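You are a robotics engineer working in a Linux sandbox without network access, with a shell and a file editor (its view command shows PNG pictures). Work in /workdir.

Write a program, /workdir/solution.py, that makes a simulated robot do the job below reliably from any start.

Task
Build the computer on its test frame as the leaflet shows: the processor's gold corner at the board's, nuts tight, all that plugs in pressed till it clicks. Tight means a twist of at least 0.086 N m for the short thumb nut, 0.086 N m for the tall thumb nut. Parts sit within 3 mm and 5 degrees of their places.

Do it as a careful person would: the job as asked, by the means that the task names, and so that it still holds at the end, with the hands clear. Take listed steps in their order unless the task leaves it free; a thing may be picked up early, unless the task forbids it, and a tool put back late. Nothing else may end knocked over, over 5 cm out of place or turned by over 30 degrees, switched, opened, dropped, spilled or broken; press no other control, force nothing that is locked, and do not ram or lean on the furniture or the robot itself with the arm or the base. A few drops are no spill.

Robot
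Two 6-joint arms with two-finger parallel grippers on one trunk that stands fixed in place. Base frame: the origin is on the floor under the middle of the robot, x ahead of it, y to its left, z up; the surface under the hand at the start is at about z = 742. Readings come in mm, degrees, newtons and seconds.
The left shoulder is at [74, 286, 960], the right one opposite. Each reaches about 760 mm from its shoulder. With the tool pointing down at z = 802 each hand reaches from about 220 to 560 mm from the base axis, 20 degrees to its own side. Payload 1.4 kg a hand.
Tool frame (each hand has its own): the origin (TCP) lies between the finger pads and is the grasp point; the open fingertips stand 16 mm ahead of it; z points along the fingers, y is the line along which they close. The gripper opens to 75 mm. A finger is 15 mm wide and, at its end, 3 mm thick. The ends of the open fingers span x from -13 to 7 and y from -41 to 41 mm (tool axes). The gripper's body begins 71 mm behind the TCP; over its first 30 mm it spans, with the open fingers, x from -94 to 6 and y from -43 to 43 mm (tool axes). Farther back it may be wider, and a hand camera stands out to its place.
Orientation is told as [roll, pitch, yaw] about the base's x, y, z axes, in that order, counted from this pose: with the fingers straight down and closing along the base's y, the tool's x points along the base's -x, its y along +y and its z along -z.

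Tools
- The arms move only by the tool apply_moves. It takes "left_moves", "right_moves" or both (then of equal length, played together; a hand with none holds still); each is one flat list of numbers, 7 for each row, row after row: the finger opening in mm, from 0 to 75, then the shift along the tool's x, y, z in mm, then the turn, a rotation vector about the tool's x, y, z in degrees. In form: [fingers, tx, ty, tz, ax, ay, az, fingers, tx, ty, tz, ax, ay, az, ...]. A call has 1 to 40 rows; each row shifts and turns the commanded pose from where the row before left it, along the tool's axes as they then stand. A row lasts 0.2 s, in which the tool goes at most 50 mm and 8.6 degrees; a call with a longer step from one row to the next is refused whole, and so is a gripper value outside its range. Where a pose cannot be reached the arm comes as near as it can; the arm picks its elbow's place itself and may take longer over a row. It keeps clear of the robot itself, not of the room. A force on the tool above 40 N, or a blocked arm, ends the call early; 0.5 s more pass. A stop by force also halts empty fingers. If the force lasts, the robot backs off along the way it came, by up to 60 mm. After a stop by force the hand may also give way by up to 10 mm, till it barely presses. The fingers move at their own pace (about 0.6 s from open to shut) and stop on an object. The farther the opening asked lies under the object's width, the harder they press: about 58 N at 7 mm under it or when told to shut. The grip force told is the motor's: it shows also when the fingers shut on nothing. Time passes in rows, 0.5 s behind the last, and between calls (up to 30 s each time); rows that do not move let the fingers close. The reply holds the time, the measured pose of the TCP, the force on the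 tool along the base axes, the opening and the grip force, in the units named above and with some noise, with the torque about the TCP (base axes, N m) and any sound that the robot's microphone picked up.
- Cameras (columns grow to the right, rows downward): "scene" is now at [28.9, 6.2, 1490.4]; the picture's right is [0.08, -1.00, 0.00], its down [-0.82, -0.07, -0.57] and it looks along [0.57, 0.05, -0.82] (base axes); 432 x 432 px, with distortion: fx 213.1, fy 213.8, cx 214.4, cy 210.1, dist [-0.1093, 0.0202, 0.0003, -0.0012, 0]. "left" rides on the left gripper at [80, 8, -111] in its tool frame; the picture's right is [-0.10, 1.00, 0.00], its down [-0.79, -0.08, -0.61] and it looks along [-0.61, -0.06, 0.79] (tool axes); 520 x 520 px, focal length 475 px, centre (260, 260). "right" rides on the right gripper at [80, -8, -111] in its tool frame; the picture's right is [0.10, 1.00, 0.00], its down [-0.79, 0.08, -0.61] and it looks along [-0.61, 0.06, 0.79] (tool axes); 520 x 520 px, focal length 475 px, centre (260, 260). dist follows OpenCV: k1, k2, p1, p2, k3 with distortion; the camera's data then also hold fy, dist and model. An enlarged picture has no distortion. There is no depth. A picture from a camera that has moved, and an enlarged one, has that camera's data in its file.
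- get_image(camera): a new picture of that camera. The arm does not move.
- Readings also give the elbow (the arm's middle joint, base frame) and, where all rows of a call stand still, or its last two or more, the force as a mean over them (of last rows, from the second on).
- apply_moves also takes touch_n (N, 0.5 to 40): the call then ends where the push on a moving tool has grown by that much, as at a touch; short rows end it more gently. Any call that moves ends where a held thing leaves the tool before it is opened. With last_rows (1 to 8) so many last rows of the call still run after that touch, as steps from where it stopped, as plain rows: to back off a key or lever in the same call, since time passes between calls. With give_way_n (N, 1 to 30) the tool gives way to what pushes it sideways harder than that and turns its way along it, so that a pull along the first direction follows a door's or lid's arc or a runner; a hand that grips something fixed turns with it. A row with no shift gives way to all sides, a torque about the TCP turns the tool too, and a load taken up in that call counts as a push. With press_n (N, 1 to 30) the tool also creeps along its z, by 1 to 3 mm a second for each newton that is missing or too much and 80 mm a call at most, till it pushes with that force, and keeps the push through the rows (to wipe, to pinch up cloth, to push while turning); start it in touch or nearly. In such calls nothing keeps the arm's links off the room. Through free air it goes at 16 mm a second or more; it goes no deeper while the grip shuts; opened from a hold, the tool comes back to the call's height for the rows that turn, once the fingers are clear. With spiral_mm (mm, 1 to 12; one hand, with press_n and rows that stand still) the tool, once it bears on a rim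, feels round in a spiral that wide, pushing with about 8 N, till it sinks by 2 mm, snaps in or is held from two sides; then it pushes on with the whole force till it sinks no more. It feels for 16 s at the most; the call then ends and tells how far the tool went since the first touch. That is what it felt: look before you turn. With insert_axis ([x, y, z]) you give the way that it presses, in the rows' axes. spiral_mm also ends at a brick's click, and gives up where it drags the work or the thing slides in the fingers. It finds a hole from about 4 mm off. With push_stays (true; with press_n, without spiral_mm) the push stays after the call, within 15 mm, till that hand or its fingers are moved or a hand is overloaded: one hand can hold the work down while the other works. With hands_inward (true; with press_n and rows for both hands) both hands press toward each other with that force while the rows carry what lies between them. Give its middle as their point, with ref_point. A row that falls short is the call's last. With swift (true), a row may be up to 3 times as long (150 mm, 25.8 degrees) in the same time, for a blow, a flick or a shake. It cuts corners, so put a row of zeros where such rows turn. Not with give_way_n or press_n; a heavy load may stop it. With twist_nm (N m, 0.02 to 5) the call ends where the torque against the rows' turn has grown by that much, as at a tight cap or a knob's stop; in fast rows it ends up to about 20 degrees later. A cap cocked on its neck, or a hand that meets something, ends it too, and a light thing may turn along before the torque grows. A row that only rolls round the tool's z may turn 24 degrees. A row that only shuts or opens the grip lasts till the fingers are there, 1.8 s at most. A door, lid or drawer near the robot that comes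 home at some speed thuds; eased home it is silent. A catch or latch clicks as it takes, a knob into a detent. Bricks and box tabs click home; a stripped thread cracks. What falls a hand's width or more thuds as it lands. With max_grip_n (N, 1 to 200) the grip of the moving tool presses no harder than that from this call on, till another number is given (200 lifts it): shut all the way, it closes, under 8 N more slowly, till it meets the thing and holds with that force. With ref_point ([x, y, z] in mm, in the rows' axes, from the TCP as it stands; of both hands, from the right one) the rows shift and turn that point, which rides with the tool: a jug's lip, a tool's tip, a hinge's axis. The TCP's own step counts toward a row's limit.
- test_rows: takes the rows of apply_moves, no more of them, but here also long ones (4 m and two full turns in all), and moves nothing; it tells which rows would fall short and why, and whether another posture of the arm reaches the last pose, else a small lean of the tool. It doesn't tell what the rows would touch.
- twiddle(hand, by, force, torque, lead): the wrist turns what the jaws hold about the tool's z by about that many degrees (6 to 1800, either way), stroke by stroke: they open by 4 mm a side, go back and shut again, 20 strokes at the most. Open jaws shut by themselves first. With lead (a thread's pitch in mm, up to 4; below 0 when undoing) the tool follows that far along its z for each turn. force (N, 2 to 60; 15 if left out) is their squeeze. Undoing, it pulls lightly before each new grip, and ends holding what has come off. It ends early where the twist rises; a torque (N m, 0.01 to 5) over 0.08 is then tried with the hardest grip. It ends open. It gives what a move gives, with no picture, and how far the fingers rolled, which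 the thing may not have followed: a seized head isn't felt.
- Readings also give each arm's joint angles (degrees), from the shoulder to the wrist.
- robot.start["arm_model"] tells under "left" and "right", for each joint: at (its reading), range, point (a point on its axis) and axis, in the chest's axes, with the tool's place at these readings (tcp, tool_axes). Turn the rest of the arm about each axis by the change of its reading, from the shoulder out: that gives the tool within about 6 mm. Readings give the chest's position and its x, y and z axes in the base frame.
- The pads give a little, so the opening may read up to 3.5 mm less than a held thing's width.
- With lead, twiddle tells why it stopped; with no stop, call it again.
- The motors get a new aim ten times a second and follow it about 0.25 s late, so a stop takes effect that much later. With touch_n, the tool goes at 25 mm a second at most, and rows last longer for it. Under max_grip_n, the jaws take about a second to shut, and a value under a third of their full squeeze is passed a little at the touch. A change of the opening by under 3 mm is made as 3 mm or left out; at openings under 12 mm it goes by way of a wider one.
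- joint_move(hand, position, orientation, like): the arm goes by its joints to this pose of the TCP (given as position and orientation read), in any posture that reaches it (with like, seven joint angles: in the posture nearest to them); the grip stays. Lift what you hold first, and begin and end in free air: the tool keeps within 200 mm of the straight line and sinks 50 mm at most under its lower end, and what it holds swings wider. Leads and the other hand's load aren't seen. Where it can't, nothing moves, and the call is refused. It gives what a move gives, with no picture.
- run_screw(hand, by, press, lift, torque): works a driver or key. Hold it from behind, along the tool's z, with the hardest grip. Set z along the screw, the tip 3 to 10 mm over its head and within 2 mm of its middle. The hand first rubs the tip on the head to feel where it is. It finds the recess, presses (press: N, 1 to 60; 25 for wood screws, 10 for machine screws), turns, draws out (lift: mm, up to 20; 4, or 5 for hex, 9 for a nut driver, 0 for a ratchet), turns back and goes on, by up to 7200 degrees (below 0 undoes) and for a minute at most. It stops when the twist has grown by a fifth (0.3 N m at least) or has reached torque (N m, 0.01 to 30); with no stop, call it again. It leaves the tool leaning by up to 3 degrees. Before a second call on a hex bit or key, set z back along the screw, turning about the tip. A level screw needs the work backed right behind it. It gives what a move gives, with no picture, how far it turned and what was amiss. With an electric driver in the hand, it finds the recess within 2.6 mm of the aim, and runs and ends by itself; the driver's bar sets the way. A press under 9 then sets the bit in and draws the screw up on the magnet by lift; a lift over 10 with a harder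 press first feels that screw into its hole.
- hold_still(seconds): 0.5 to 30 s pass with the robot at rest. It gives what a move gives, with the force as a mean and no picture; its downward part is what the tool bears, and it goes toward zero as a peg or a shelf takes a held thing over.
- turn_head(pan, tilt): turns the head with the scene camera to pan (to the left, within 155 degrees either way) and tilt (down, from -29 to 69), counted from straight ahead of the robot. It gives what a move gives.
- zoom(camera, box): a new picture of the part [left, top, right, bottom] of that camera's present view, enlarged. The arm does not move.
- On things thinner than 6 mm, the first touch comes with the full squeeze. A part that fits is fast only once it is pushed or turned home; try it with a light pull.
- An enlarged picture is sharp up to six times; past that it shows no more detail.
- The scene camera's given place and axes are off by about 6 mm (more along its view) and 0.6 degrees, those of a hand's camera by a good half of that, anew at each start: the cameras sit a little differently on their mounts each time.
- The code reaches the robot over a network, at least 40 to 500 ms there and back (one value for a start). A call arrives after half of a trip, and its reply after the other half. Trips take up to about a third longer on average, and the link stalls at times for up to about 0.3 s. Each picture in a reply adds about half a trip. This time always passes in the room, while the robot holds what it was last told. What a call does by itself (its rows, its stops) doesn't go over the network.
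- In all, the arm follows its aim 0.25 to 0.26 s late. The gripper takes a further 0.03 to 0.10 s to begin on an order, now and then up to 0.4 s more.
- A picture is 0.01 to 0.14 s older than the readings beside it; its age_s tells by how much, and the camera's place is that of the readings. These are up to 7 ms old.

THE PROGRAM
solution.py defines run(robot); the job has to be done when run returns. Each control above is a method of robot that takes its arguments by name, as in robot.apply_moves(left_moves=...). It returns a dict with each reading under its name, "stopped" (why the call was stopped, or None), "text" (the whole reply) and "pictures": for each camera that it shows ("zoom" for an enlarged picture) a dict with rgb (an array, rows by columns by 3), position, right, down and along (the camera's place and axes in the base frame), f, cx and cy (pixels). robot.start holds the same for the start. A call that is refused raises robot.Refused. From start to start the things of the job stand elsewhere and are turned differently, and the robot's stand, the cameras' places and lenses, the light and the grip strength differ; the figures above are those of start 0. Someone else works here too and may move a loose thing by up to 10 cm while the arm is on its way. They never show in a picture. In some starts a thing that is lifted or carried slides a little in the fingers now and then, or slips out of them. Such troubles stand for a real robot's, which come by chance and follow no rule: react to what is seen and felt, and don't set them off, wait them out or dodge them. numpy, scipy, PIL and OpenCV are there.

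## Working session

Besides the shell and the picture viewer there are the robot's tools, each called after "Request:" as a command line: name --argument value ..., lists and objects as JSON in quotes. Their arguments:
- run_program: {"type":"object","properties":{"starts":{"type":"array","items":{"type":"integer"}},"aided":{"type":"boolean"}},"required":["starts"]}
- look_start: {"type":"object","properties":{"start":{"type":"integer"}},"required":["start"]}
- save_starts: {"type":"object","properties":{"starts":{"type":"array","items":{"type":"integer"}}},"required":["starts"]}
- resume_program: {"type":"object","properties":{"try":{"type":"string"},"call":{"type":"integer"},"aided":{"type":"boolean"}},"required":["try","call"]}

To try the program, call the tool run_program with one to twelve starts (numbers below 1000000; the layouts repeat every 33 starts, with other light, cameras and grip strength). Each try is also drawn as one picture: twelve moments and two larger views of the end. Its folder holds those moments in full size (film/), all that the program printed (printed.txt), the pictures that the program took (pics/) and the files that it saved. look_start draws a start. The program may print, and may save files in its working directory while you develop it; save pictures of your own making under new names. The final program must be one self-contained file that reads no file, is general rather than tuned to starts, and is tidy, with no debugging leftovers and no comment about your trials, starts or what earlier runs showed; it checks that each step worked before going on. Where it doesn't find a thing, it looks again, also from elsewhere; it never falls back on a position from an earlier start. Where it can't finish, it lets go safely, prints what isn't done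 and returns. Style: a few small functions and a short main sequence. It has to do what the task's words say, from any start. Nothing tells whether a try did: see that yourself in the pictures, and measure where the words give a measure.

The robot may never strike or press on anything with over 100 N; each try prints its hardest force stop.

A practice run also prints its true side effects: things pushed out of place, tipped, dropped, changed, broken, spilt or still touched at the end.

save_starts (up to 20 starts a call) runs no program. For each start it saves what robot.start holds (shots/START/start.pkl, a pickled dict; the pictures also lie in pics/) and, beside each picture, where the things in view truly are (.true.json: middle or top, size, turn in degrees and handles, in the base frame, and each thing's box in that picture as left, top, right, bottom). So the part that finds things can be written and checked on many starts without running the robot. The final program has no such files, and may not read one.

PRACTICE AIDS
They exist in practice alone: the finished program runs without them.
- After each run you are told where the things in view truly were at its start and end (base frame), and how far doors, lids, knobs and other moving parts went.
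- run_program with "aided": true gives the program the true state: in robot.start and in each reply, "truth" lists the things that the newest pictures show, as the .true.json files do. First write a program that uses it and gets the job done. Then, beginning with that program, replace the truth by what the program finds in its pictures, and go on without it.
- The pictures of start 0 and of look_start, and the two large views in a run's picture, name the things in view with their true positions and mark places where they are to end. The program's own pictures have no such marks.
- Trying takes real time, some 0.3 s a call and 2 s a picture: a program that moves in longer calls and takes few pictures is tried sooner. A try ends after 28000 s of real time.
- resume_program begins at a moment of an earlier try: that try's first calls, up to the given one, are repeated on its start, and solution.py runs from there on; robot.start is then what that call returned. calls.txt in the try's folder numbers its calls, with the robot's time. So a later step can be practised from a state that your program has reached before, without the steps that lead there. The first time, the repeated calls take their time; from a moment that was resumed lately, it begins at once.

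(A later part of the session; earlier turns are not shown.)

```bash
cd /workdir && cat src/10_geom.py src/20_models.py src/25_parts.py
```

```text
"""Builds the computer on its test frame."""
import collections
import functools
import itertools

import cv2
import numpy as np
from scipy.spatial import ConvexHull
from scipy.spatial.transform import Rotation

# ---------------------------------------------------------------- poses (4 x 4, mm and degrees)

inv, norm = np.linalg.inv, np.linalg.norm
X, Y, Z = np.eye(3)


def shift(x=0., y=0., z=0.):
    pose = np.eye(4)
    pose[:3, 3] = x, y, z
    return pose


def turn(x=0., y=0., z=0.):
    pose = np.eye(4)
    pose[:3, :3] = cv2.Rodrigues(np.radians([x, y, z]))[0]
    return pose


def turn_of(pose):
    return Rotation.from_matrix(pose[:3, :3]).as_rotvec(degrees=True)


def yaw_of(pose):
    return np.degrees(np.arctan2(pose[1, 0], pose[0, 0]))


def tilt_of(pose):
    return np.degrees(np.arccos(np.clip(pose[2, 2], -1, 1)))


def apply(pose, points):
    return np.asarray(points, float) @ pose[:3, :3].T + pose[:3, 3]


def about(point, step):
    """The motion that turns by step[3:] about the point and shifts by step[:3]."""
    return shift(*(point + step[:3])) @ turn(*step[3:]) @ shift(*-point)


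def step_to(a, b):
    """Shift and turn, in the outer axes, that lead from pose a to pose b."""
    return np.r_[b[:3, 3] - a[:3, 3], turn_of(b @ inv(a))]


def unit(v):
    return v / np.maximum(norm(v, axis=-1, keepdims=True), 1e-9)


# ---------------------------------------------------------------- shapes, made of convex solids

class Solid:
    def __init__(self, points, colour):
        self.points, self.colour = np.array(points, float), np.array(colour, float)
        self.box = np.array(list(itertools.product(*zip(self.points.min(0), self.points.max(0)))))
        hull = ConvexHull(self.points)
        self.planes = np.unique(hull.equations.round(5) + 0., axis=0)
        normal = hull.equations[:, :3]
        edges = [(np.delete(hull.simplices[f], k), normal[[f, g]]) for f, row in enumerate(hull.neighbors)
                 for k, g in enumerate(row) if f < g and normal[f] @ normal[g] < .9999]
        self.edges, self.faces = map(np.array, zip(*edges))

    def moved(self, pose):
        return Solid(apply(pose, self.points), self.colour)


def block(x0, x1, y0, y1, z0, z1, colour):
    return [Solid(list(itertools.product((x0, x1), (y0, y1), (z0, z1))), colour)]


def box(x, y, width, depth, z0, z1, colour):
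    return block(x - width / 2, x + width / 2, y - depth / 2, y + depth / 2, z0, z1, colour)


def rod(x, y, width, z0, z1, colour, top=None, sides=16):
    a = np.arange(sides) * 2 * np.pi / sides
    return [Solid([(x + d / 2 * np.cos(t), y + d / 2 * np.sin(t), z)
                   for d, z in ((width, z0), (top or width, z1)) for t in a], colour)]


def pin(x, y, width, z0, z1, colour):
    return rod(x, y, width, z0, z1 - width / 4, colour) + rod(x, y, width, z1 - width / 4, z1, colour, width / 2)


def slot(x, y, width, depth, z0, z1, wall, colour):
    return sum((box(x + s * (width - wall) / 2, y, wall, depth, z0, z1, colour)
                + box(x, y + s * (depth - wall) / 2, width - 2 * wall, wall, z0, z1, colour) for s in (-1, 1)), [])


def plate(outline, z0, z1, colour):
    return [Solid([(x, y, z) for z in (z0, z1) for x, y in outline], colour)]


def dots(solids, spacing):
    """Points spread over the edges and faces of a shape."""
    found = []
    for solid in solids:
        for corners in solid.points[ConvexHull(solid.points).simplices]:
            n = int(norm(corners - corners[[1, 2, 0]], axis=1).max() / spacing * 1.5) + 1
            found += [np.array([(i, j, n - i - j) for i in range(n + 1) for j in range(n + 1 - i)]) @ corners / n]
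    found = np.concatenate(found)
    corners = np.concatenate([solid.points for solid in solids])
    return np.r_[corners, found[np.unique(np.round(found / spacing), axis=0, return_index=True)[1]]]


def distance_to(solids, points):
    """How far the points are from a shape, at least; negative inside it."""
    return np.min([(points @ s.planes[:, :3].T + s.planes[:, 3]).max(-1) for s in solids], 0)


def placed(pose, solids):
    return [solid.moved(pose) for solid in solids]


# ---------------------------------------------------------------- the things (x to the right, y to the back, as on the leaflet)

GREEN, RED, WHITE, BLACK, BLUE = (45, 105, 60), (175, 40, 35), (225, 222, 212), (42, 42, 44), (40, 75, 160)
STEEL, BRASS, ORANGE, YELLOW = (165, 170, 175), (175, 140, 50), (215, 115, 40), (230, 205, 45)
GREY, MAT, SHADE, MIRROR = (185, 185, 187), (85, 140, 185), (9, 9, 9), (60, 95, 70)
DARK, COPPER, ZINC, TEAL, NAVY = (62, 64, 70), (205, 135, 60), (150, 152, 155), (65, 130, 135), (45, 60, 120)

HOLES = (-75.1, 75.3), (75.2, 75.3), (-63.1, -77), (45.1, -77)
SOCKET = shift(12, -11.7)
BOARD_SHAPE = (box(0, 0, 170, 170, -1.7, 0, GREEN) + sum((rod(x, y, 4.9, -1, .05, BLACK) for x, y in HOLES), [])
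         + block(-42, 58, 60.4, 84.4, 0, 32.3, MIRROR) + block(-42, 58, 60.4, 84.4, 32.3, 32.8, STEEL)
         + slot(-46.1, -11.8, 8.3, 140, 0, 6, 1.7, RED) + slot(72.2, -11.8, 8.3, 140, 0, 6, 1.7, RED)
         + slot(-78.2, -7.8, 8.3, 90, 0, 7.9, 1.7, WHITE) + slot(-22, 40.3, 28.3, 7.8, 0, 6.9, 1.6, BLUE)
         + slot(-18, -73.9, 26.1, 9.1, 0, 6.9, 1.6, BLACK)
         + rod(46.1, 42.3, 10.2, 0, 1.8, WHITE) + rod(46.1, 42.3, 2.7, 1.8, 7, BRASS)
         + plate([(-20.2, -28.4), (-20.2, -44), (-4.6, -44)], 0, .1, YELLOW)
         + sum((rod(-33.1, y, 5.9, 0, 6.4, MIRROR) + rod(-33.1, y, 5.9, 6.4, 6.7, GREY) for y in (-19.8, -10.8, -1.8, 7.2)), [])
         + placed(SOCKET, box(0, 0, 44.7, 44.7, 0, 2.7, BLACK))
         + sum((placed(SOCKET @ turn(0, 0, a), box(0, 20.8, 44.7, 3.1, 2.7, 5.3, WHITE)
                       + box(20.8, 15.1, 3.1, 8.3, 2.7, 5.3, WHITE) + box(-20.8, 15.1, 3.1, 8.3, 2.7, 5.3, WHITE)
                       + rod(0, 45, 8, 0, 6.5, MIRROR) + rod(0, 45, 8, 6.5, 6.8, STEEL) + rod(0, 45, 4, 6.8, 16.5, GREY))
                for a in (0, 180)), []))

BOARD_SEAT = shift(-38.6, 4.7, 15.6)
FRAME = (box(0, 0, 307, 219.7, -3, 0, (150, 150, 158))
         + placed(BOARD_SEAT, sum((rod(x, y, 8.4, -15.6, -1.7, BRASS) + pin(x, y, 3.9, -1.7, top, BRASS)
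                                   for (x, y), top in zip(HOLES, (7.3, 3, 3, 7.3))), []))
         + sum((rod(x, 100.1, 10.6, 0, 12.4, BRASS) + pin(x, 100.1, 5.9, 12.4, 19.5, BRASS) for x in (-144, 144)), [])
         + slot(78.1, -37.1, 14.1, 77.3, 0, 25.3, 1.8, ORANGE) + slot(78.1, 47.1, 14.1, 77.3, 0, 25.3, 1.8, ORANGE)
         + slot(128.1, 5.1, 47.6, 157.6, 0, 14.3, 3.2, (20, 20, 20)) + slot(102.1, -97.3, 22.7, 14.7, 0, 12, 4, BLUE)
         + rod(68, -97.3, 15.7, 0, 8.3, BLACK) + rod(68, -97.3, 10.8, 8.3, 9.7, GREY))


def tray(x0, x1, y0, y1):
    return block(x0, x1, y0, y1, -3, 0, GREY) + block(x0 + 1, x1 - 1, y0 + 1, y1 - 1, -6, -3, BLACK)


LEFT_TRAY = (tray(-100, 100, -260, 80) + rod(55, -172, 3, 0, 4.6, ZINC, sides=8) + box(55, -230, 24, 24, 0, 8, ZINC)
             + sum((rod(x, -125, 3.6, 0, 10.6, ZINC, sides=8) + rod(x, -230, 3.6, 0, 4.7, ZINC, sides=8) for x in (-75, -25)), [])
             + slot(55, -122, 19, 11.5, 0, 11, 2, ZINC) + slot(-10, -178, 29, 8, 0, 10.6, 2, ZINC)
             + slot(-70, -178, 27, 10.2, 0, 7, 2, ZINC))
RIGHT_TRAY = (tray(-20, 190, -175, 195) + slot(90, 0, 21.5, 137, 0, 24, 2, ZINC)
              + sum((slot(x, 0, 12.8, 139.8, 0, 18, 2, ZINC) + slot(x * 45 / 42, 145, 13.9, 77, 0, 20, 2, ZINC) for x in (0, 42)), []))

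# The mat in the base's axes, from its front left corner, and the room to keep out of beside and behind it.
TABLE_TOP, MAT_WIDTH, MAT_DEPTH = 742, 821, 448
TABLE = (block(0, 600, -MAT_WIDTH, 0, -20, 0, MAT) + block(0, 600, 0, 400, -20, 0, (140, 140, 150))
         + block(62, 400, 20, 400, 0, 33, ORANGE) + block(MAT_DEPTH + 39, 650, -MAT_WIDTH, 400, 0, 200, WHITE)
         + sum((block(MAT_DEPTH + d, 600, -415, 30, 0, 1.7 * d + 25, WHITE) for d in (0, 15, 30, 45)), []))

CHEST = block(0, 168, -420, 420, 795, 852, DARK) + rod(60, 300, 110, 852, 1000, DARK) + rod(60, -300, 110, 852, 1000, DARK)
TIP = 16.3
_LEVELS = [[(x, y, z) for x in xs for y in ys] for z, xs, ys in (
    (13.7, (-6, 6), (0, 2.9)), (-11.7, (-27.3, 5.6), (.6, 7.6)), (-51, (-65.5, 6.4), (3.4, 23.3)), (-70, (-84, 9), (3.4, 23.3)))]
FINGER = [Solid(a + b, SHADE) for a, b in zip(_LEVELS, _LEVELS[1:])]
FINGERS = FINGER, placed(np.diag([1., -1, 1, 1]), FINGER)
PALM = block(-94, 11, -60, 60, -100, -70, SHADE)
WRIST = rod(-44, 0, 70, -200, -100, SHADE, sides=8) + block(0, 96, -22, 22, -128, -97, SHADE)
MOUNT = {'left': shift(80.05, 8.1, -111.3) @ turn(-28.48, -31.42, 91.8),
         'right': shift(80.35, -8.15, -111.75) @ turn(-30.56, -27.75, 81.11)}


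def gripper(pose, gap):
    return [(FINGERS[0], pose @ shift(y=gap / 2)), (FINGERS[1], pose @ shift(y=-gap / 2)), (PALM, pose)]


class Kind:
    """A kind of part, with its origin under its middle.

    folds: how many turns about its z leave it as it is. pinches: where it can be taken, as (point, closing axis, width).
    rests: the poses in which it can lie on a level top. entry: how far above its seat it first touches."""

    def __init__(self, name, solids, folds, pinches, rests, entry):
        self.name, self.solids, self.pinches, self.entry = name, solids, pinches, entry
        self.turns = np.array([turn(z=a) for a in np.arange(folds) * 360 / folds])
        self.points = np.concatenate([solid.points for solid in solids])
        self.dots = dots(solids, 6)
        self.middle = (self.points.min(0) + self.points.max(0)) / 2
        self.rests = [shift(*-apply(rest, self.middle)[:2], -apply(rest, self.points)[:, 2].min()) @ rest for rest in rests]

    def within(self, points):
        low, high = points.min(0), points.max(0)
        near = [solid for solid in self.solids if (solid.box[0] < high).all() and (solid.box[-1] > low).all()]
        return distance_to(near or self.solids[:1], points) < 0


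def nut(name, height, lean, colour):
    solids = rod(0, 0, 10, 0, height - 11, colour) + rod(0, 0, 16, height - 11, height, colour) + rod(0, 0, 4.6, -.1, height + .1, BLACK)
    pinches = [((0, 0, height - 5), Y, 16)] + [((0, 0, z), Y, 10) for z in (.5, 11, 20) if z < height - 11]
    return Kind(name, solids, 24, pinches, [UP, turn(y=90 - lean), OVER], 7.3)


UP, OVER, FLAT, FLIPPED = turn(), turn(y=180), turn(y=90), turn(y=-90)
BOARD = Kind('main board', BOARD_SHAPE, 1, [((8, 72.4, 22), Y, 24), ((12, -11.7, 3.2), Y, 44.7), ((12, 3.4, 3.2), X, 44.7)], [UP], 6.6)
SHORT_NUT, TALL_NUT = nut('short thumb nut', 20, 0, BRASS), nut('tall thumb nut', 42, 5, BLUE)
PROCESSOR = Kind('processor', box(0, 0, 37.6, 37.6, 0, 1, GREEN) + box(0, 0, 36, 36, 1, 4, GREY) + box(7, 7, 10.2, 10.2, 4, 4.1, (115, 115, 118))
                 + plate([(-17, -17), (-17, -2.8), (-2.8, -17)], 4, 4.1, YELLOW),
                 1, [((0, 0, 2.5), X, 37), ((0, 0, 2.5), Y, 37)], [UP, OVER], 2.6)
BEEPER = Kind('beeper', rod(0, 0, 12, 0, 16, BLACK) + rod(0, 0, 9, 16, 16.1, WHITE), 24, [((0, 0, z), Y, 12) for z in (10, 1)],
              [UP, FLAT, OVER], 5.2)
CARD = Kind('wireless card', box(0, 0, 1.7, 22, 0, 28, BLUE) + box(0, 0, 3.3, 18, 10.7, 23.8, GREY),
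            2, [((0, 0, 20), X, 3.3), ((0, 0, 20), Y, 22)], [FLAT], 6)
CELL = Kind('coin cell', placed(shift(z=10) @ turn(y=90), rod(0, 0, 20, -1.6, 1.6, GREY, sides=20)),
            2, [((0, 0, 14), X, 3.2), ((0, 0, 10), Y, 20)], [FLAT], 6)
MEMORY = Kind('memory module', box(0, 0, 1.3, 132.2, 0, 7, BRASS) + box(0, 0, 5.9, 132.2, 7, 34, RED) + box(0, 0, 5.9, 120, 34, 37, WHITE),
              2, [((0, y, 28), X, 5.9) for y in (0, -45, 45)] + [((0, y, 18.5), Z, 37) for y in (-40, 40)], [FLAT], 5)
COOLER = Kind('finned cooler', box(0, 0, 15.8, 105.7, 0, 2.2, COPPER) + box(0, 0, 58, 58, 3, 27.7, STEEL)
              + sum((rod(0, 45 * s, 5.5, 0, 2.3, DARK) + rod(25 * s, 25 * s, 3, 27.7, 34.5, GREY, sides=8) for s in (-1, 1)), []),
              2, [((0, 0, 17), X, 58), ((0, 0, 17), Y, 58)], [UP], 9.7)
FAN = Kind('cooler fan', box(0, 0, 60, 60, 0, 15, BLACK) + rod(0, 0, 54, -.05, 15.05, (150, 80, 35), sides=20) + rod(0, 0, 25, 1, 15.1, ORANGE)
           + sum((rod(x, y, 5, -.1, 15.1, SHADE, sides=8) for x in (-25.2, 25.2) for y in (-25.2, 25.2)), []),
           4, [((0, 0, 8), X, 60)], [UP], 6.8)
GRAPHICS = Kind('graphics card', block(5.7, 7.5, -65.2, 65.2, 8, 69, NAVY) + block(-7, 5.7, -60.3, 60.3, 10, 66.6, DARK)
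                + box(-.75, 0, 4.2, 99, 66.6, 66.7, (100, 180, 235)),
                1, [((.25, y, 56), X, 14.5) for y in (0, -40, 40)], [FLAT, FLIPPED], 7)
SUPPLY = Kind('power supply', box(0, 0, 40, 150, 0, 81, DARK), 2, [((0, y, 66), X, 40) for y in (0, -45, 45)], [UP], 14.3)
DRIVE = Kind('solid state drive', box(0, 0, 6.8, 70, 0, 100, BLACK) + box(0, 0, 7, 57, 41, 55, GREY) + box(0, 0, 7, 57, 55, 92, TEAL),
             2, [((0, 0, z), X, 7) for z in (86, 50)] + [((0, 0, 60), Y, 70)], [FLAT], 25.3)
AERIAL = Kind('aerial', rod(0, 0, 12, 0, 21, BLACK) + rod(0, 0, 12, 21, 108, BLACK, 7.6),
              24, [((0, 0, z), Y, 13 - z / 20) for z in (95, 65, 35)], [turn(y=91)], 5.6)
STICK = Kind('boot stick', box(0, 0, 4.5, 12, 0, 13, STEEL) + box(0, 0, 8, 17.3, 13, 50, YELLOW),
             2, [((0, 0, z), axis, width) for z in (41, 22) for axis, width in ((X, 8), (Y, 17.3))], [FLAT], 10)
POSTS = [(*apply(BOARD_SEAT, (x, y, 0))[:2], 6) for x, y in HOLES] + [(x, 100.1, 6) for x in (-144, 144)]
TEST_FRAME = Kind('test frame', FRAME, 1, [(post, axis, 8.5 + 2 * (post[1] > 100)) for post in POSTS for axis in (X, Y)]
                  + [((78.1, y, 16), X, 14.1) for y in (-50, 60)], [UP], 0)

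# Where the parts stand on the trays.
LEFT_HOMES = [(BOARD, shift(z=15.7)), (PROCESSOR, shift(55, -230, 8) @ turn(z=90)), (STICK, shift(55, -122) @ turn(z=90)),
              (CARD, shift(-10, -178) @ turn(z=90)), (CELL, shift(-70, -178) @ turn(z=90))]
RIGHT_HOMES = [(MEMORY, shift()), (MEMORY, shift(42)), (GRAPHICS, shift(90)), (DRIVE, shift(0, 145)), (DRIVE, shift(45, 145)),
               (AERIAL, shift(105, 160)), (AERIAL, shift(160, 160))]
STRAYS = [SUPPLY, FAN, COOLER, TALL_NUT, TALL_NUT, SHORT_NUT, SHORT_NUT, BEEPER]

# The leaflet's steps: each part, whether it goes on the board or on the frame, and its seat there.
STEPS = [(BOARD, False, BOARD_SEAT), *[(SHORT_NUT, False, BOARD_SEAT @ shift(*HOLES[k])) for k in (0, 3)],
         (PROCESSOR, True, SOCKET @ shift(z=2.7)), (BEEPER, True, shift(46.1, 42.3, 1.8)),
         (CARD, True, shift(-22, 40.3, 1) @ turn(z=90)), (CELL, True, shift(-18, -73.9, 1) @ turn(z=90)),
         (MEMORY, True, shift(-46.1, -11.8, 1)), (MEMORY, True, shift(72.2, -11.8, 1)), (COOLER, True, SOCKET @ shift(z=6.8)),
         (TALL_NUT, True, SOCKET @ shift(0, 45, 9)), (TALL_NUT, True, SOCKET @ shift(0, -45, 9)),
         (FAN, True, SOCKET @ shift(z=34.5)), (GRAPHICS, True, shift(-78.2, -7.8, 1)), (SUPPLY, False, shift(128.1, 5.1)),
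         (DRIVE, False, shift(78.1, 47.1)), (DRIVE, False, shift(78.1, -37.1)), (STICK, False, shift(102.1, -97.3, 2) @ turn(z=90)),
         (AERIAL, False, shift(-144, 100.1, 12.4)), (AERIAL, False, shift(144, 100.1, 12.4))]
```

```bash
cd /workdir && cat src/30_vision.py src/40_kin.py src/50_world.py
```

```text
# ---------------------------------------------------------------- seeing: shapes fitted to the edges in pictures

class View:
    """A picture with its camera's pose."""

    def __init__(self, picture, pose=None):
        u, _, v = np.linalg.svd(np.stack([picture[k] for k in ('right', 'down', 'along')], 1))
        self.told = shift(*picture['position'])
        self.told[:3, :3] = u @ v
        self.pose = self.told if pose is None else pose
        self.f, self.centre = picture['f'], np.array([picture['cx'], picture['cy']]) + PIXEL
        self.rgb = cv2.GaussianBlur(np.float32(picture['rgb']), (0, 0), .7)
        self.size = np.array(self.rgb.shape[1::-1])

    def project(self, points):
        p = (points - self.pose[:3, 3]) @ self.pose[:3, :3]
        return self.centre + self.f * p[..., :2] / np.maximum(p[..., 2:], 1.), p[..., 2]

    def rays(self, pixels):
        flat = (np.asarray(pixels) - self.centre) / self.f
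        return np.concatenate([flat, np.ones_like(flat[..., :1])], -1) @ self.pose[:3, :3].T

    def on_level(self, pixels, z):
        rays = self.rays(pixels)
        return self.pose[:3, 3] + rays * (z - self.pose[2, 3]) / rays[..., 2:]

    def shows(self, pixels, margin=2):
        return ((pixels > margin) & (pixels < self.size - 1 - margin)).all(-1)


PIXEL = -.5


def read_at(image, pixels):
    return cv2.remap(image, np.float32(pixels), None, cv2.INTER_LINEAR, borderMode=cv2.BORDER_REPLICATE)


def cast(view, scene, pixels):
    """Depth, number of the body and colour that the scene, a list of (solids, pose), shows at these pixels."""
    rays = view.rays(pixels)
    nearness, owner, colour = np.zeros(len(rays)), np.full(len(rays), -1), np.zeros((len(rays), 3))
    for number, (solids, pose) in enumerate(scene):
        eye, local = apply(inv(pose), view.pose[:3, 3]), rays @ pose[:3, :3]
        corners, depth = view.project(apply(pose, [solid.box for solid in solids]))
        low, high, cut = corners.min(1), corners.max(1), depth.min(1) <= 1
        overlaps = ((low <= pixels.max(0)) & (high >= pixels.min(0))).all(1)
        for k in np.flatnonzero((depth.max(1) > 1) & (cut | overlaps)):
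            solid, (u, v) = solids[k], pixels.T
            chosen = np.flatnonzero(cut[k] | (u >= low[k, 0]) & (u <= high[k, 0]) & (v >= low[k, 1]) & (v <= high[k, 1]))
            side = solid.planes[:, :3] @ eye + solid.planes[:, 3] + 1e-9
            if not len(chosen) or side.max() < 0:
                continue
            w = -(solid.planes[:, :3] / side[:, None]) @ local[chosen].T
            front = w[side > 0]
            hit = front.min(0) > np.maximum(w[side < 0].max(0), nearness[chosen])
            up = (solid.planes[side > 0, :3] @ pose[2, :3])[front[:, hit].argmin(0)]
            chosen = chosen[hit]
            nearness[chosen], owner[chosen] = front[:, hit].min(0), number
            colour[chosen] = solid.colour * (.7 + .3 * up[:, None])
    return 1 / np.maximum(nearness, 1e-5), owner, colour


def outline(view, bodies, others=(), spacing=5.):
    """Points on the bodies' visible edges, with each edge's normal in the picture and the colours on both sides."""
    ends, who = [], []
    for number, (solids, pose) in enumerate(bodies):
        eye = apply(inv(pose), view.pose[:3, 3])
        for solid in solids:
            edge = solid.points[solid.edges]
            front = (solid.faces * (eye - edge[:, :1])).sum(2) > 0
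            sharp = (solid.faces[:, 0] * solid.faces[:, 1]).sum(1) < .7
            keep = (front[:, 0] != front[:, 1]) | (front[:, 0] & sharp)
            ends.append(apply(pose, edge[keep]))
            who += [number] * keep.sum()
    ends, who = np.concatenate(ends), np.array(who)
    depth = np.maximum(view.project(ends)[1].mean(1), 60)
    count = np.cumsum(norm(ends[:, 1] - ends[:, 0], axis=1) * view.f / depth / spacing)
    marks = np.arange(.5, count[-1])
    index = np.searchsorted(count, marks)
    part = 1 - (count[index] - marks) / np.diff(count, prepend=0)[index]
    along = ends[index, 1] - ends[index, 0]
    points = ends[index, 0] + part[:, None] * along
    pixels, depth = view.project(points)
    tangent = view.project(points + .1 * unit(along))[0] - pixels
    keep = view.shows(pixels) & (depth > 20) & (norm(tangent, axis=1) > .03 * view.f / np.maximum(depth, 20))
    if not keep.any():
        return np.zeros((0, 3)), np.zeros((0, 2)), np.zeros((2, 0, 3)), np.zeros(0, bool)
    points, pixels, depth, who = points[keep], pixels[keep], depth[keep], who[index][keep]
    normals = unit(tangent[keep])[:, ::-1] * [1, -1]
    far, owner, colour = (v.reshape(2, len(points), *v.shape[1:]) for v in cast(
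        view, list(bodies) + list(others), np.concatenate([pixels - 1.2 * normals, pixels + 1.2 * normals])))
    slack = 1 + 6 * depth / view.f
    hidden = (far < depth - 3 * slack).any(0) | ((owner != who) & (owner >= 0) & (far < depth - slack)).any(0)
    keep = ~hidden & ((owner == who) & (abs(far - depth) < 3 * slack)).any(0) & (norm(colour[1] - colour[0], axis=1) > 8)
    known = (owner >= 0).all(0)
    return points[keep], normals[keep], colour[:, keep], known[keep]


def edge_evidence(view, pixels, normals, colours, known, reach):
    """Along each normal, the offsets of the picture's edges and how well each suits the expected colours."""
    offsets = np.arange(-reach - 2., reach + 3)
    strip = read_at(view.rgb, pixels[:, None] + offsets[:, None] * normals[:, None])
    change = (strip[:, 2:] - strip[:, :-2]) / (12 + (strip[:, 2:] + strip[:, :-2]).mean(2, keepdims=True) * .06)
    expected = unit(colours[1] - colours[0])[:, None]
    size, fitting = norm(change, axis=2), (change * expected).sum(2)
    strength = np.where(known[:, None], np.maximum(.7 * fitting + .3 * size, .25 * size), size)
    before, here, after = strength[:, :-2], strength[:, 1:-1], strength[:, 2:]
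    peak = (here > before) & (here >= after)
    fine = .5 * (after - before) / np.maximum(2 * here - before - after, 1e-6)
    return offsets[2:-2] + peak * fine, peak * here ** 2 / (here ** 2 + .5)


def slopes(view, points, normals, pivot):
    """How far each edge moves in the picture per mm of shift and per degree of turn about the pivot."""
    pixels, depth = view.project(points)
    push = np.c_[view.f * normals, -((pixels - view.centre) * normals).sum(1)] / depth[:, None] @ view.pose[:3, :3].T
    return np.c_[push, np.radians(np.cross(points - pivot, push))]


def fit(view, bodies, others, pivot, spread, reaches, start, spacing):
    """The motion about the pivot that lays the bodies on their edges, its information matrix and each edge's support.

    The spread is the covariance of that motion beforehand."""
    prior = inv(spread)
    total, information, support = np.zeros(6) if start is None else start, prior, np.zeros(0)
    for reach in reaches:
        motion = about(pivot, total)
        points, normals, colours, known = outline(view, [(s, motion @ p) for s, p in bodies], others, spacing)
        if len(points) < 5:
            return total, prior, np.zeros(0)
        slope = slopes(view, points, normals, pivot + total[:3])
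        offsets, quality = edge_evidence(view, view.project(points)[0], normals, colours, known, reach)
        step, rows = np.zeros(6), np.arange(len(points))
        for width in np.geomspace(reach * .7, max(1., reach / 5), 8):
            weight = quality / (1 + ((offsets - (slope @ step)[:, None]) / width) ** 2) ** 2
            best = weight.argmax(1)
            support = weight[rows, best]
            weighted = slope.T * support / (width ** 2 * max(2, len(rows) / 100))
            information = weighted @ slope + prior
            step = np.linalg.solve(information, weighted @ offsets[rows, best] - prior @ total)
        total = np.r_[total[:3] + step[:3], turn_of(turn(*step[3:]) @ turn(*total[3:]))]
    return total, information, support


def orientation_field(view, blur):
    """Per pixel, the doubled angle of the edge there as a vector that is the longer the clearer the edge."""
    gx, gy = (cv2.Sobel(view.rgb, cv2.CV_32F, *d) / (48 + .24 * view.rgb.mean(2, keepdims=True)) for d in ((1, 0), (0, 1)))
    xx, yy, xy = (gx * gx).sum(2), (gy * gy).sum(2), (gx * gy).sum(2)
    return cv2.GaussianBlur(np.dstack([xx - yy, 2 * xy]) / (xx + yy + 1)[..., None], (0, 0), blur)


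def colour_match(seen, expected):
    """From 0 to 1, how well colours agree when light and shade are allowed for."""
    seen, expected = np.log(seen + 25), np.log(expected + 25)
    gap = seen - expected
    level = gap.mean(-1)
    return np.exp(-((gap - level[..., None]) ** 2).sum(-1) / .12 - level ** 2 / .5)


def slide(field, pixels, weights, reach):
    """The mean of weights times field over the pixels, for every shift of them by up to reach."""
    padded = np.pad(field, ((reach, reach), (reach, reach), (0, 0)))
    total = np.zeros((2 * reach + 1, 2 * reach + 1), np.float32)
    for (u, v), w in zip(np.rint(pixels).astype(int), np.float32(weights)):
        total += padded[v:v + 2 * reach + 1, u:u + 2 * reach + 1] @ w
    return total / max(len(pixels), 1)


def candidates(view, points, normals, pivot, spread, reach, count):
    """The likeliest motions about the pivot, from sliding and turning these edges over the picture."""
    field, found = orientation_field(view, 2.), []
    slope = np.concatenate([slopes(view, points, np.tile(d, (len(points), 1)), pivot) for d in np.eye(2)])
    gain = np.linalg.solve(slope.T @ slope / len(slope) + inv(spread), slope.T / len(slope))
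    pixels = view.project(points)[0]
    notch = np.degrees(6 / max(norm(pixels - pixels.mean(0), axis=1).mean(), 30))
    turns = int(min(2.5 * spread[5, 5] ** .5, 180) / notch + .5)
    for yaw in notch * np.arange(-turns, turns + 1):
        motion = about(points.mean(0), np.r_[0, 0, 0, 0, 0, yaw])
        pixels = view.project(apply(motion, points))[0]
        seen = view.shows(pixels)
        x, y = (normals[seen] @ turn(z=-yaw * view.pose[2, 2])[:2, :2]).T
        score = slide(field, pixels[seen], np.c_[x * x - y * y, 2 * x * y], reach)
        for v, u in np.argwhere((score == cv2.dilate(score, np.ones((9, 9)))) & (score > max(.6 * score.max(), 0))):
            step = gain @ np.repeat([u - reach, v - reach], len(points)) + np.r_[apply(motion, pivot) - pivot, 0, 0, yaw]
            found.append((score[v, u] * (1 - .3 * np.hypot(u - reach, v - reach) ** 2 / reach ** 2), step))
    return [step for _, step in sorted(found, key=lambda f: -f[0])[:count]]


def locate(view, bodies, others, pivot, spread):
    """Like fit, with a search first where the bodies may be more than a few pixels from where they are expected."""
    points, normals, _, _ = outline(view, bodies, others)
    if len(points) < 6:
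        return np.zeros(6), inv(spread), np.zeros(0)
    every = slice(None, None, 1 + len(points) // 250)
    slope = slopes(view, points[every], normals[every], pivot)
    reach = int(min(2.8 * np.percentile((slope @ spread * slope).sum(1), 90) ** .5, 110))
    starts = [None] + (candidates(view, points[every], normals[every], pivot, spread, reach, 3) if reach > 8 else [])
    spacing = np.clip(len(points) / 30, 2.5, 7)
    tries = [fit(view, bodies, others, pivot, spread, (8, 5), start, spacing) for start in starts]
    best = max(tries, key=lambda t: t[2].sum() / max(len(t[2]), 3.5 * len(points) / spacing) - .003 * t[0] @ inv(spread) @ t[0])
    return fit(view, bodies, others, pivot, spread, (4, 3), best[0], min(spacing, 4))


# ---------------------------------------------------------------- the arms' geometry

SIDE = {'left': 1, 'right': -1}
RANGES = np.array([[-148, 173], [-88, 118], [25, 172], [-88, 88], [2, 178], [-118, 118]])
STIFFNESS = np.array([80, 80, 80, 12, 10, 10])  # N m per radian
DRAG = np.array([.13, .38, .14, .08, .27, .15])  # degrees by which friction holds each joint back


def joints_for(side, poses):
    """The six joint angles that put the tool at a pose (or at each of many); the arm is stretched out where it is too far."""
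    s, x, y, z = SIDE[side], poses[..., :3, 0], poses[..., :3, 1], poses[..., :3, 2]
    wrist = poses[..., :3, 3] - 166.4 * z - 44 * x - [60, 300 * s, 960]
    heading = np.arctan2(wrist[..., 1], wrist[..., 0])
    ahead = unit(wrist * [1, 1, 0])
    pitch = np.arctan2((z * ahead).sum(-1), z[..., 2]) % (2 * np.pi)
    r, h = (wrist * ahead).sum(-1) - 20 - 73.8 * np.sin(pitch), wrist[..., 2] - 73.8 * np.cos(pitch)
    bend = np.arccos(np.clip((r * r + h * h - 264 ** 2 - 252.2 ** 2) / (2 * 264 * 252.2), -1, np.cos(np.radians(12))))
    shoulder = np.arctan2(r, h) - np.arctan2(252.2 * np.sin(bend), 264 + 252.2 * np.cos(bend))
    elbow = bend + np.radians(13.76)
    k = np.cos(pitch)[..., None] * ahead - np.sin(pitch)[..., None] * Z
    sway = np.arcsin(np.clip(np.cross(ahead, z)[..., 2], -1, 1))
    return np.degrees(np.stack([-s * heading, shoulder, elbow, pitch - shoulder - elbow, np.pi / 2 + s * sway,
                                s * np.arctan2((k * y).sum(-1), (k * x).sum(-1))], -1))


def strain(joints):
    """A cost that grows as the joints near the ends of their ranges; infinite where they leave no room for corrections."""
    room = np.minimum(joints - RANGES[:, 0], RANGES[:, 1] - joints)
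    return np.where(room.min(-1) < 4, np.inf, (6 / np.maximum(room, 4) ** 2 * [4, 4, 30, 4, 4, 4]).sum(-1))


def chain(side, joints):
    """The tool's pose at these joint angles, and each joint's place and axis."""
    s = SIDE[side]
    pose, places, axes = shift(60, 300 * s, 960), [], []
    for offset, axis, angle in zip((0 * X, 20 * X, 264 * Z, 245 * Z - 60 * X, 73.8 * Z, 0 * X),
                                   (-s * Z, Y, Y, Y, -s * X, -s * Z), joints - np.array([0, 0, 0, 0, 90, 0])):
        pose = pose @ shift(*offset)
        places.append(pose[:3, 3])
        axes.append(pose[:3, :3] @ axis)
        pose = pose @ turn(*axis * angle)
    return pose @ shift(44, 0, 166.4), np.array(places), np.array(axes)


def jacobian(side, joints, point=None):
    """Shift of the point (mm) and turn (degrees) per degree of each joint."""
    pose, places, axes = chain(side, joints)
    return np.c_[np.radians(np.cross(axes, (pose[:3, 3] if point is None else point) - places)), axes].T


# ---------------------------------------------------------------- what is where: one Kalman filter over things, hands and cameras

def lever(point, pivot):
    """Restates a small motion about a point as one about the pivot."""
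    matrix = np.eye(6)
    matrix[:3, 3:] = np.radians(np.cross(np.eye(3), pivot - point)).T
    return matrix


def both(pose):
    return np.kron(np.eye(2), pose[:3, :3])


class Thing:
    """A shape whose pose is known, within some doubt, in the axes of the thing that carries it."""

    def __init__(self, world, name, solids, parent=None, local=None, doubt=(0,) * 6):
        self.world, self.name, self.solids = world, name, solids
        self.parent, self.local = parent, np.eye(4) if local is None else local
        self.states = world.admit(self, doubt)

    def base(self):
        return self.parent.pose() if self.parent else np.eye(4)

    def pose(self):
        return self.base() @ self.local

    def place(self):
        return self.pose()[:3, 3]

    def levers(self, pivot):
        """How the thing moves about the pivot with each of the filter's states."""
        matrix = self.parent.levers(pivot) if self.parent else np.zeros((6, len(self.world.doubt)))
        matrix[:, self.states] += lever(self.place(), pivot) @ both(self.base())
        return matrix

    def correct(self, change):
        self.local = about(self.local[:3, 3], change[self.states]) @ self.local

    def loosen(self, doubt, axes=None, pivot=None):
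        """Adds doubt: mm and degrees along the axes of a pose (the base's if none), about a pivot (the thing's origin)."""
        spread = both(self.base()).T @ (np.eye(6) if pivot is None else lever(pivot, self.place()))
        spread = spread @ both(np.eye(4) if axes is None else axes) * doubt
        self.world.doubt[self.states, self.states] += spread @ spread.T

    def unsettle(self):
        """Allows for a push or a slip that has moved the thing."""
        if isinstance(self.parent, Hand):
            self.loosen((3, .3, 3, 1, 8, 1), self.base(), self.parent.place())
        elif self.parent:
            self.parent.unsettle()
        else:
            self.loosen((5, 5, .2, .05, .05, 2))

    def settle(self, parent, local, doubt):
        """Forgets where the thing was and takes it to be at this pose on the parent."""
        self.parent, self.local = parent, local
        self.world.doubt[self.states] = self.world.doubt[:, self.states] = 0
        self.loosen(doubt, self.pose())

    def hand_to(self, parent):
        """From now on the thing, where it is, moves with this parent (None: it stands on the table)."""
        pose, change = self.pose(), np.eye(len(self.world.doubt))
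        relative = self.levers(pose[:3, 3]) - (parent.levers(pose[:3, 3]) if parent else 0)
        self.parent = parent
        self.local = inv(self.base()) @ pose
        change[self.states] = both(self.base()).T @ relative
        self.world.doubt = change @ self.world.doubt @ change.T

    def bodies(self):
        return [(self.solids, self.pose())] if self.solids else []

    def rides_on(self, other):
        return self is other or bool(self.parent) and self.parent.rides_on(other)


class Hand(Thing):
    """A gripper. Its pose is the reading, corrected for errors of the tool, the joints, the stand and for passing play."""

    PLAY = np.array([1.4, 1.4, 1.4, .25, .25, .25])

    def __init__(self, world, side):
        super().__init__(world, side, None, doubt=np.r_[[2] * 3, [1.5] * 3, [.6, 1, 1, 2.5, 1.5, 2], [4] * 3, [.4] * 3, self.PLAY])
        self.side, self.shoulder = side, np.array([60, 300 * SIDE[side], 960.])
        self.errors, self.gap, self.joints = np.zeros((4, 6)), 75., None
        self.camera = Thing(world, side, None, self, MOUNT[side], (3, 1.7, 3.7, .3, .3, .3))

    def take(self, reading):
        """Takes in a new reading; the farther the arm has gone, the less of its play is as it was."""
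        if self.joints is not None:
            keep = np.exp(-norm(step_to(chain(self.side, self.joints)[0], reading) * [1, 1, 1, 3, 3, 3]) / 250)
            doubt, play = self.world.doubt, slice(self.states.stop - 6, self.states.stop)
            self.errors[3] *= keep
            doubt[play] *= keep
            doubt[:, play] *= keep
            doubt[play, play] += np.diag(self.PLAY ** 2 * (1 - keep ** 2))
        self.joints = joints_for(self.side, reading)
        self.local = self.pose_at(self.joints)

    def pose_at(self, joints):
        tool, offsets, stand, play = self.errors
        pose = about(self.shoulder, stand) @ chain(self.side, joints + offsets)[0] @ about(0 * Z, tool)
        return about(pose[:3, 3], play) @ pose

    def joints_at(self, poses):
        """What the joints will read when the tool truly is at a pose, or at each of many."""
        tool, offsets, stand, play = self.errors
        plain = inv(about(0 * Z, play)) @ poses
        plain[..., :3, 3] = poses[..., :3, 3] - play[:3]
        return joints_for(self.side, inv(about(self.shoulder, stand)) @ plain @ inv(about(0 * Z, tool))) - offsets

    def levers(self, pivot):
        matrix = np.zeros((6, len(self.world.doubt)))
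        matrix[:, self.states] = lever(self.place(), pivot) @ np.hstack(
            [both(self.local), jacobian(self.side, self.joints), lever(self.shoulder, self.place()), np.eye(6)])
        return matrix

    def unsettle(self):
        play = slice(self.states.stop - 6, self.states.stop)
        self.world.doubt[play, play] += np.diag(self.PLAY * 2) ** 2

    def correct(self, change):
        self.errors += change[self.states].reshape(4, 6)
        self.local = self.pose_at(self.joints)

    def bodies(self):
        return gripper(self.local, self.gap)


class World:
    FLOOR = np.diag([.15, .15, .15, .05, .05, .05]) ** 2

    def __init__(self):
        self.things, self.doubt = [], np.zeros((0, 0))

    def admit(self, thing, doubt):
        known = len(self.doubt)
        self.doubt = np.pad(self.doubt, (0, len(doubt)))
        self.doubt[known:, known:] = np.diag(np.square(doubt))
        self.things.append(thing)
        return slice(known, len(self.doubt))

    def bodies(self, without=()):
        return [body for thing in self.things if thing not in without for body in thing.bodies()]

    def spread(self, thing, other, pivot):
        """The levers and the covariance of one thing's motion against another's."""
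        levers = thing.levers(pivot) - other.levers(pivot)
        return levers, levers @ self.doubt @ levers.T + self.FLOOR

    def learn(self, levers, spread, motion, information):
        gain = self.doubt @ levers.T @ inv(spread)
        self.doubt = self.doubt - gain @ (spread - inv(information)) @ gain.T
        self.doubt = (self.doubt + self.doubt.T) / 2
        for thing in self.things:
            thing.correct(gain @ motion)

    def impose(self, thing, other, pose, doubt, axes):
        """Learns that a thing is at a pose, as seen from another, within a doubt along and about the axes of a third pose."""
        pivot, step = axes[:3, 3], pose @ inv(thing.pose())
        levers, spread = self.spread(thing, other, pivot)
        weight = both(axes) / np.square(doubt) @ both(axes).T
        information = weight + inv(spread)
        self.learn(levers, spread, np.linalg.solve(information, weight @ np.r_[apply(step, pivot) - pivot, turn_of(step)]), information)

    def observe(self, view, camera, thing, least=.33, bodies=None):
        """Fits a thing to the view and learns from it if its edges are there; if they are few, it tries again with more doubt.

        Gives the edges' support: 0 if it is too poor, None if too little of the thing is in sight."""
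        view.pose, pivot, tries = camera.pose(), thing.place(), []
        for handicap in (1, .73):
            levers, spread = self.spread(thing, camera, pivot)
            motion, information, support = locate(view, bodies or thing.bodies(), self.bodies([thing]), pivot, spread)
            merit = support.mean() if len(support) >= 12 else -1
            tries.append((merit * handicap, merit, self.doubt.copy(), (levers, spread, motion, information)))
            if not 0 <= merit < .45:
                break
            thing.unsettle()
            if camera.parent:
                camera.parent.unsettle()
        _, merit, self.doubt, found = max(tries, key=lambda t: t[0])
        if merit < least:
            self.doubt = tries[0][2]
            return 0. if merit >= 0 else None
        self.learn(*found)
        view.pose = camera.pose()
        return merit
```

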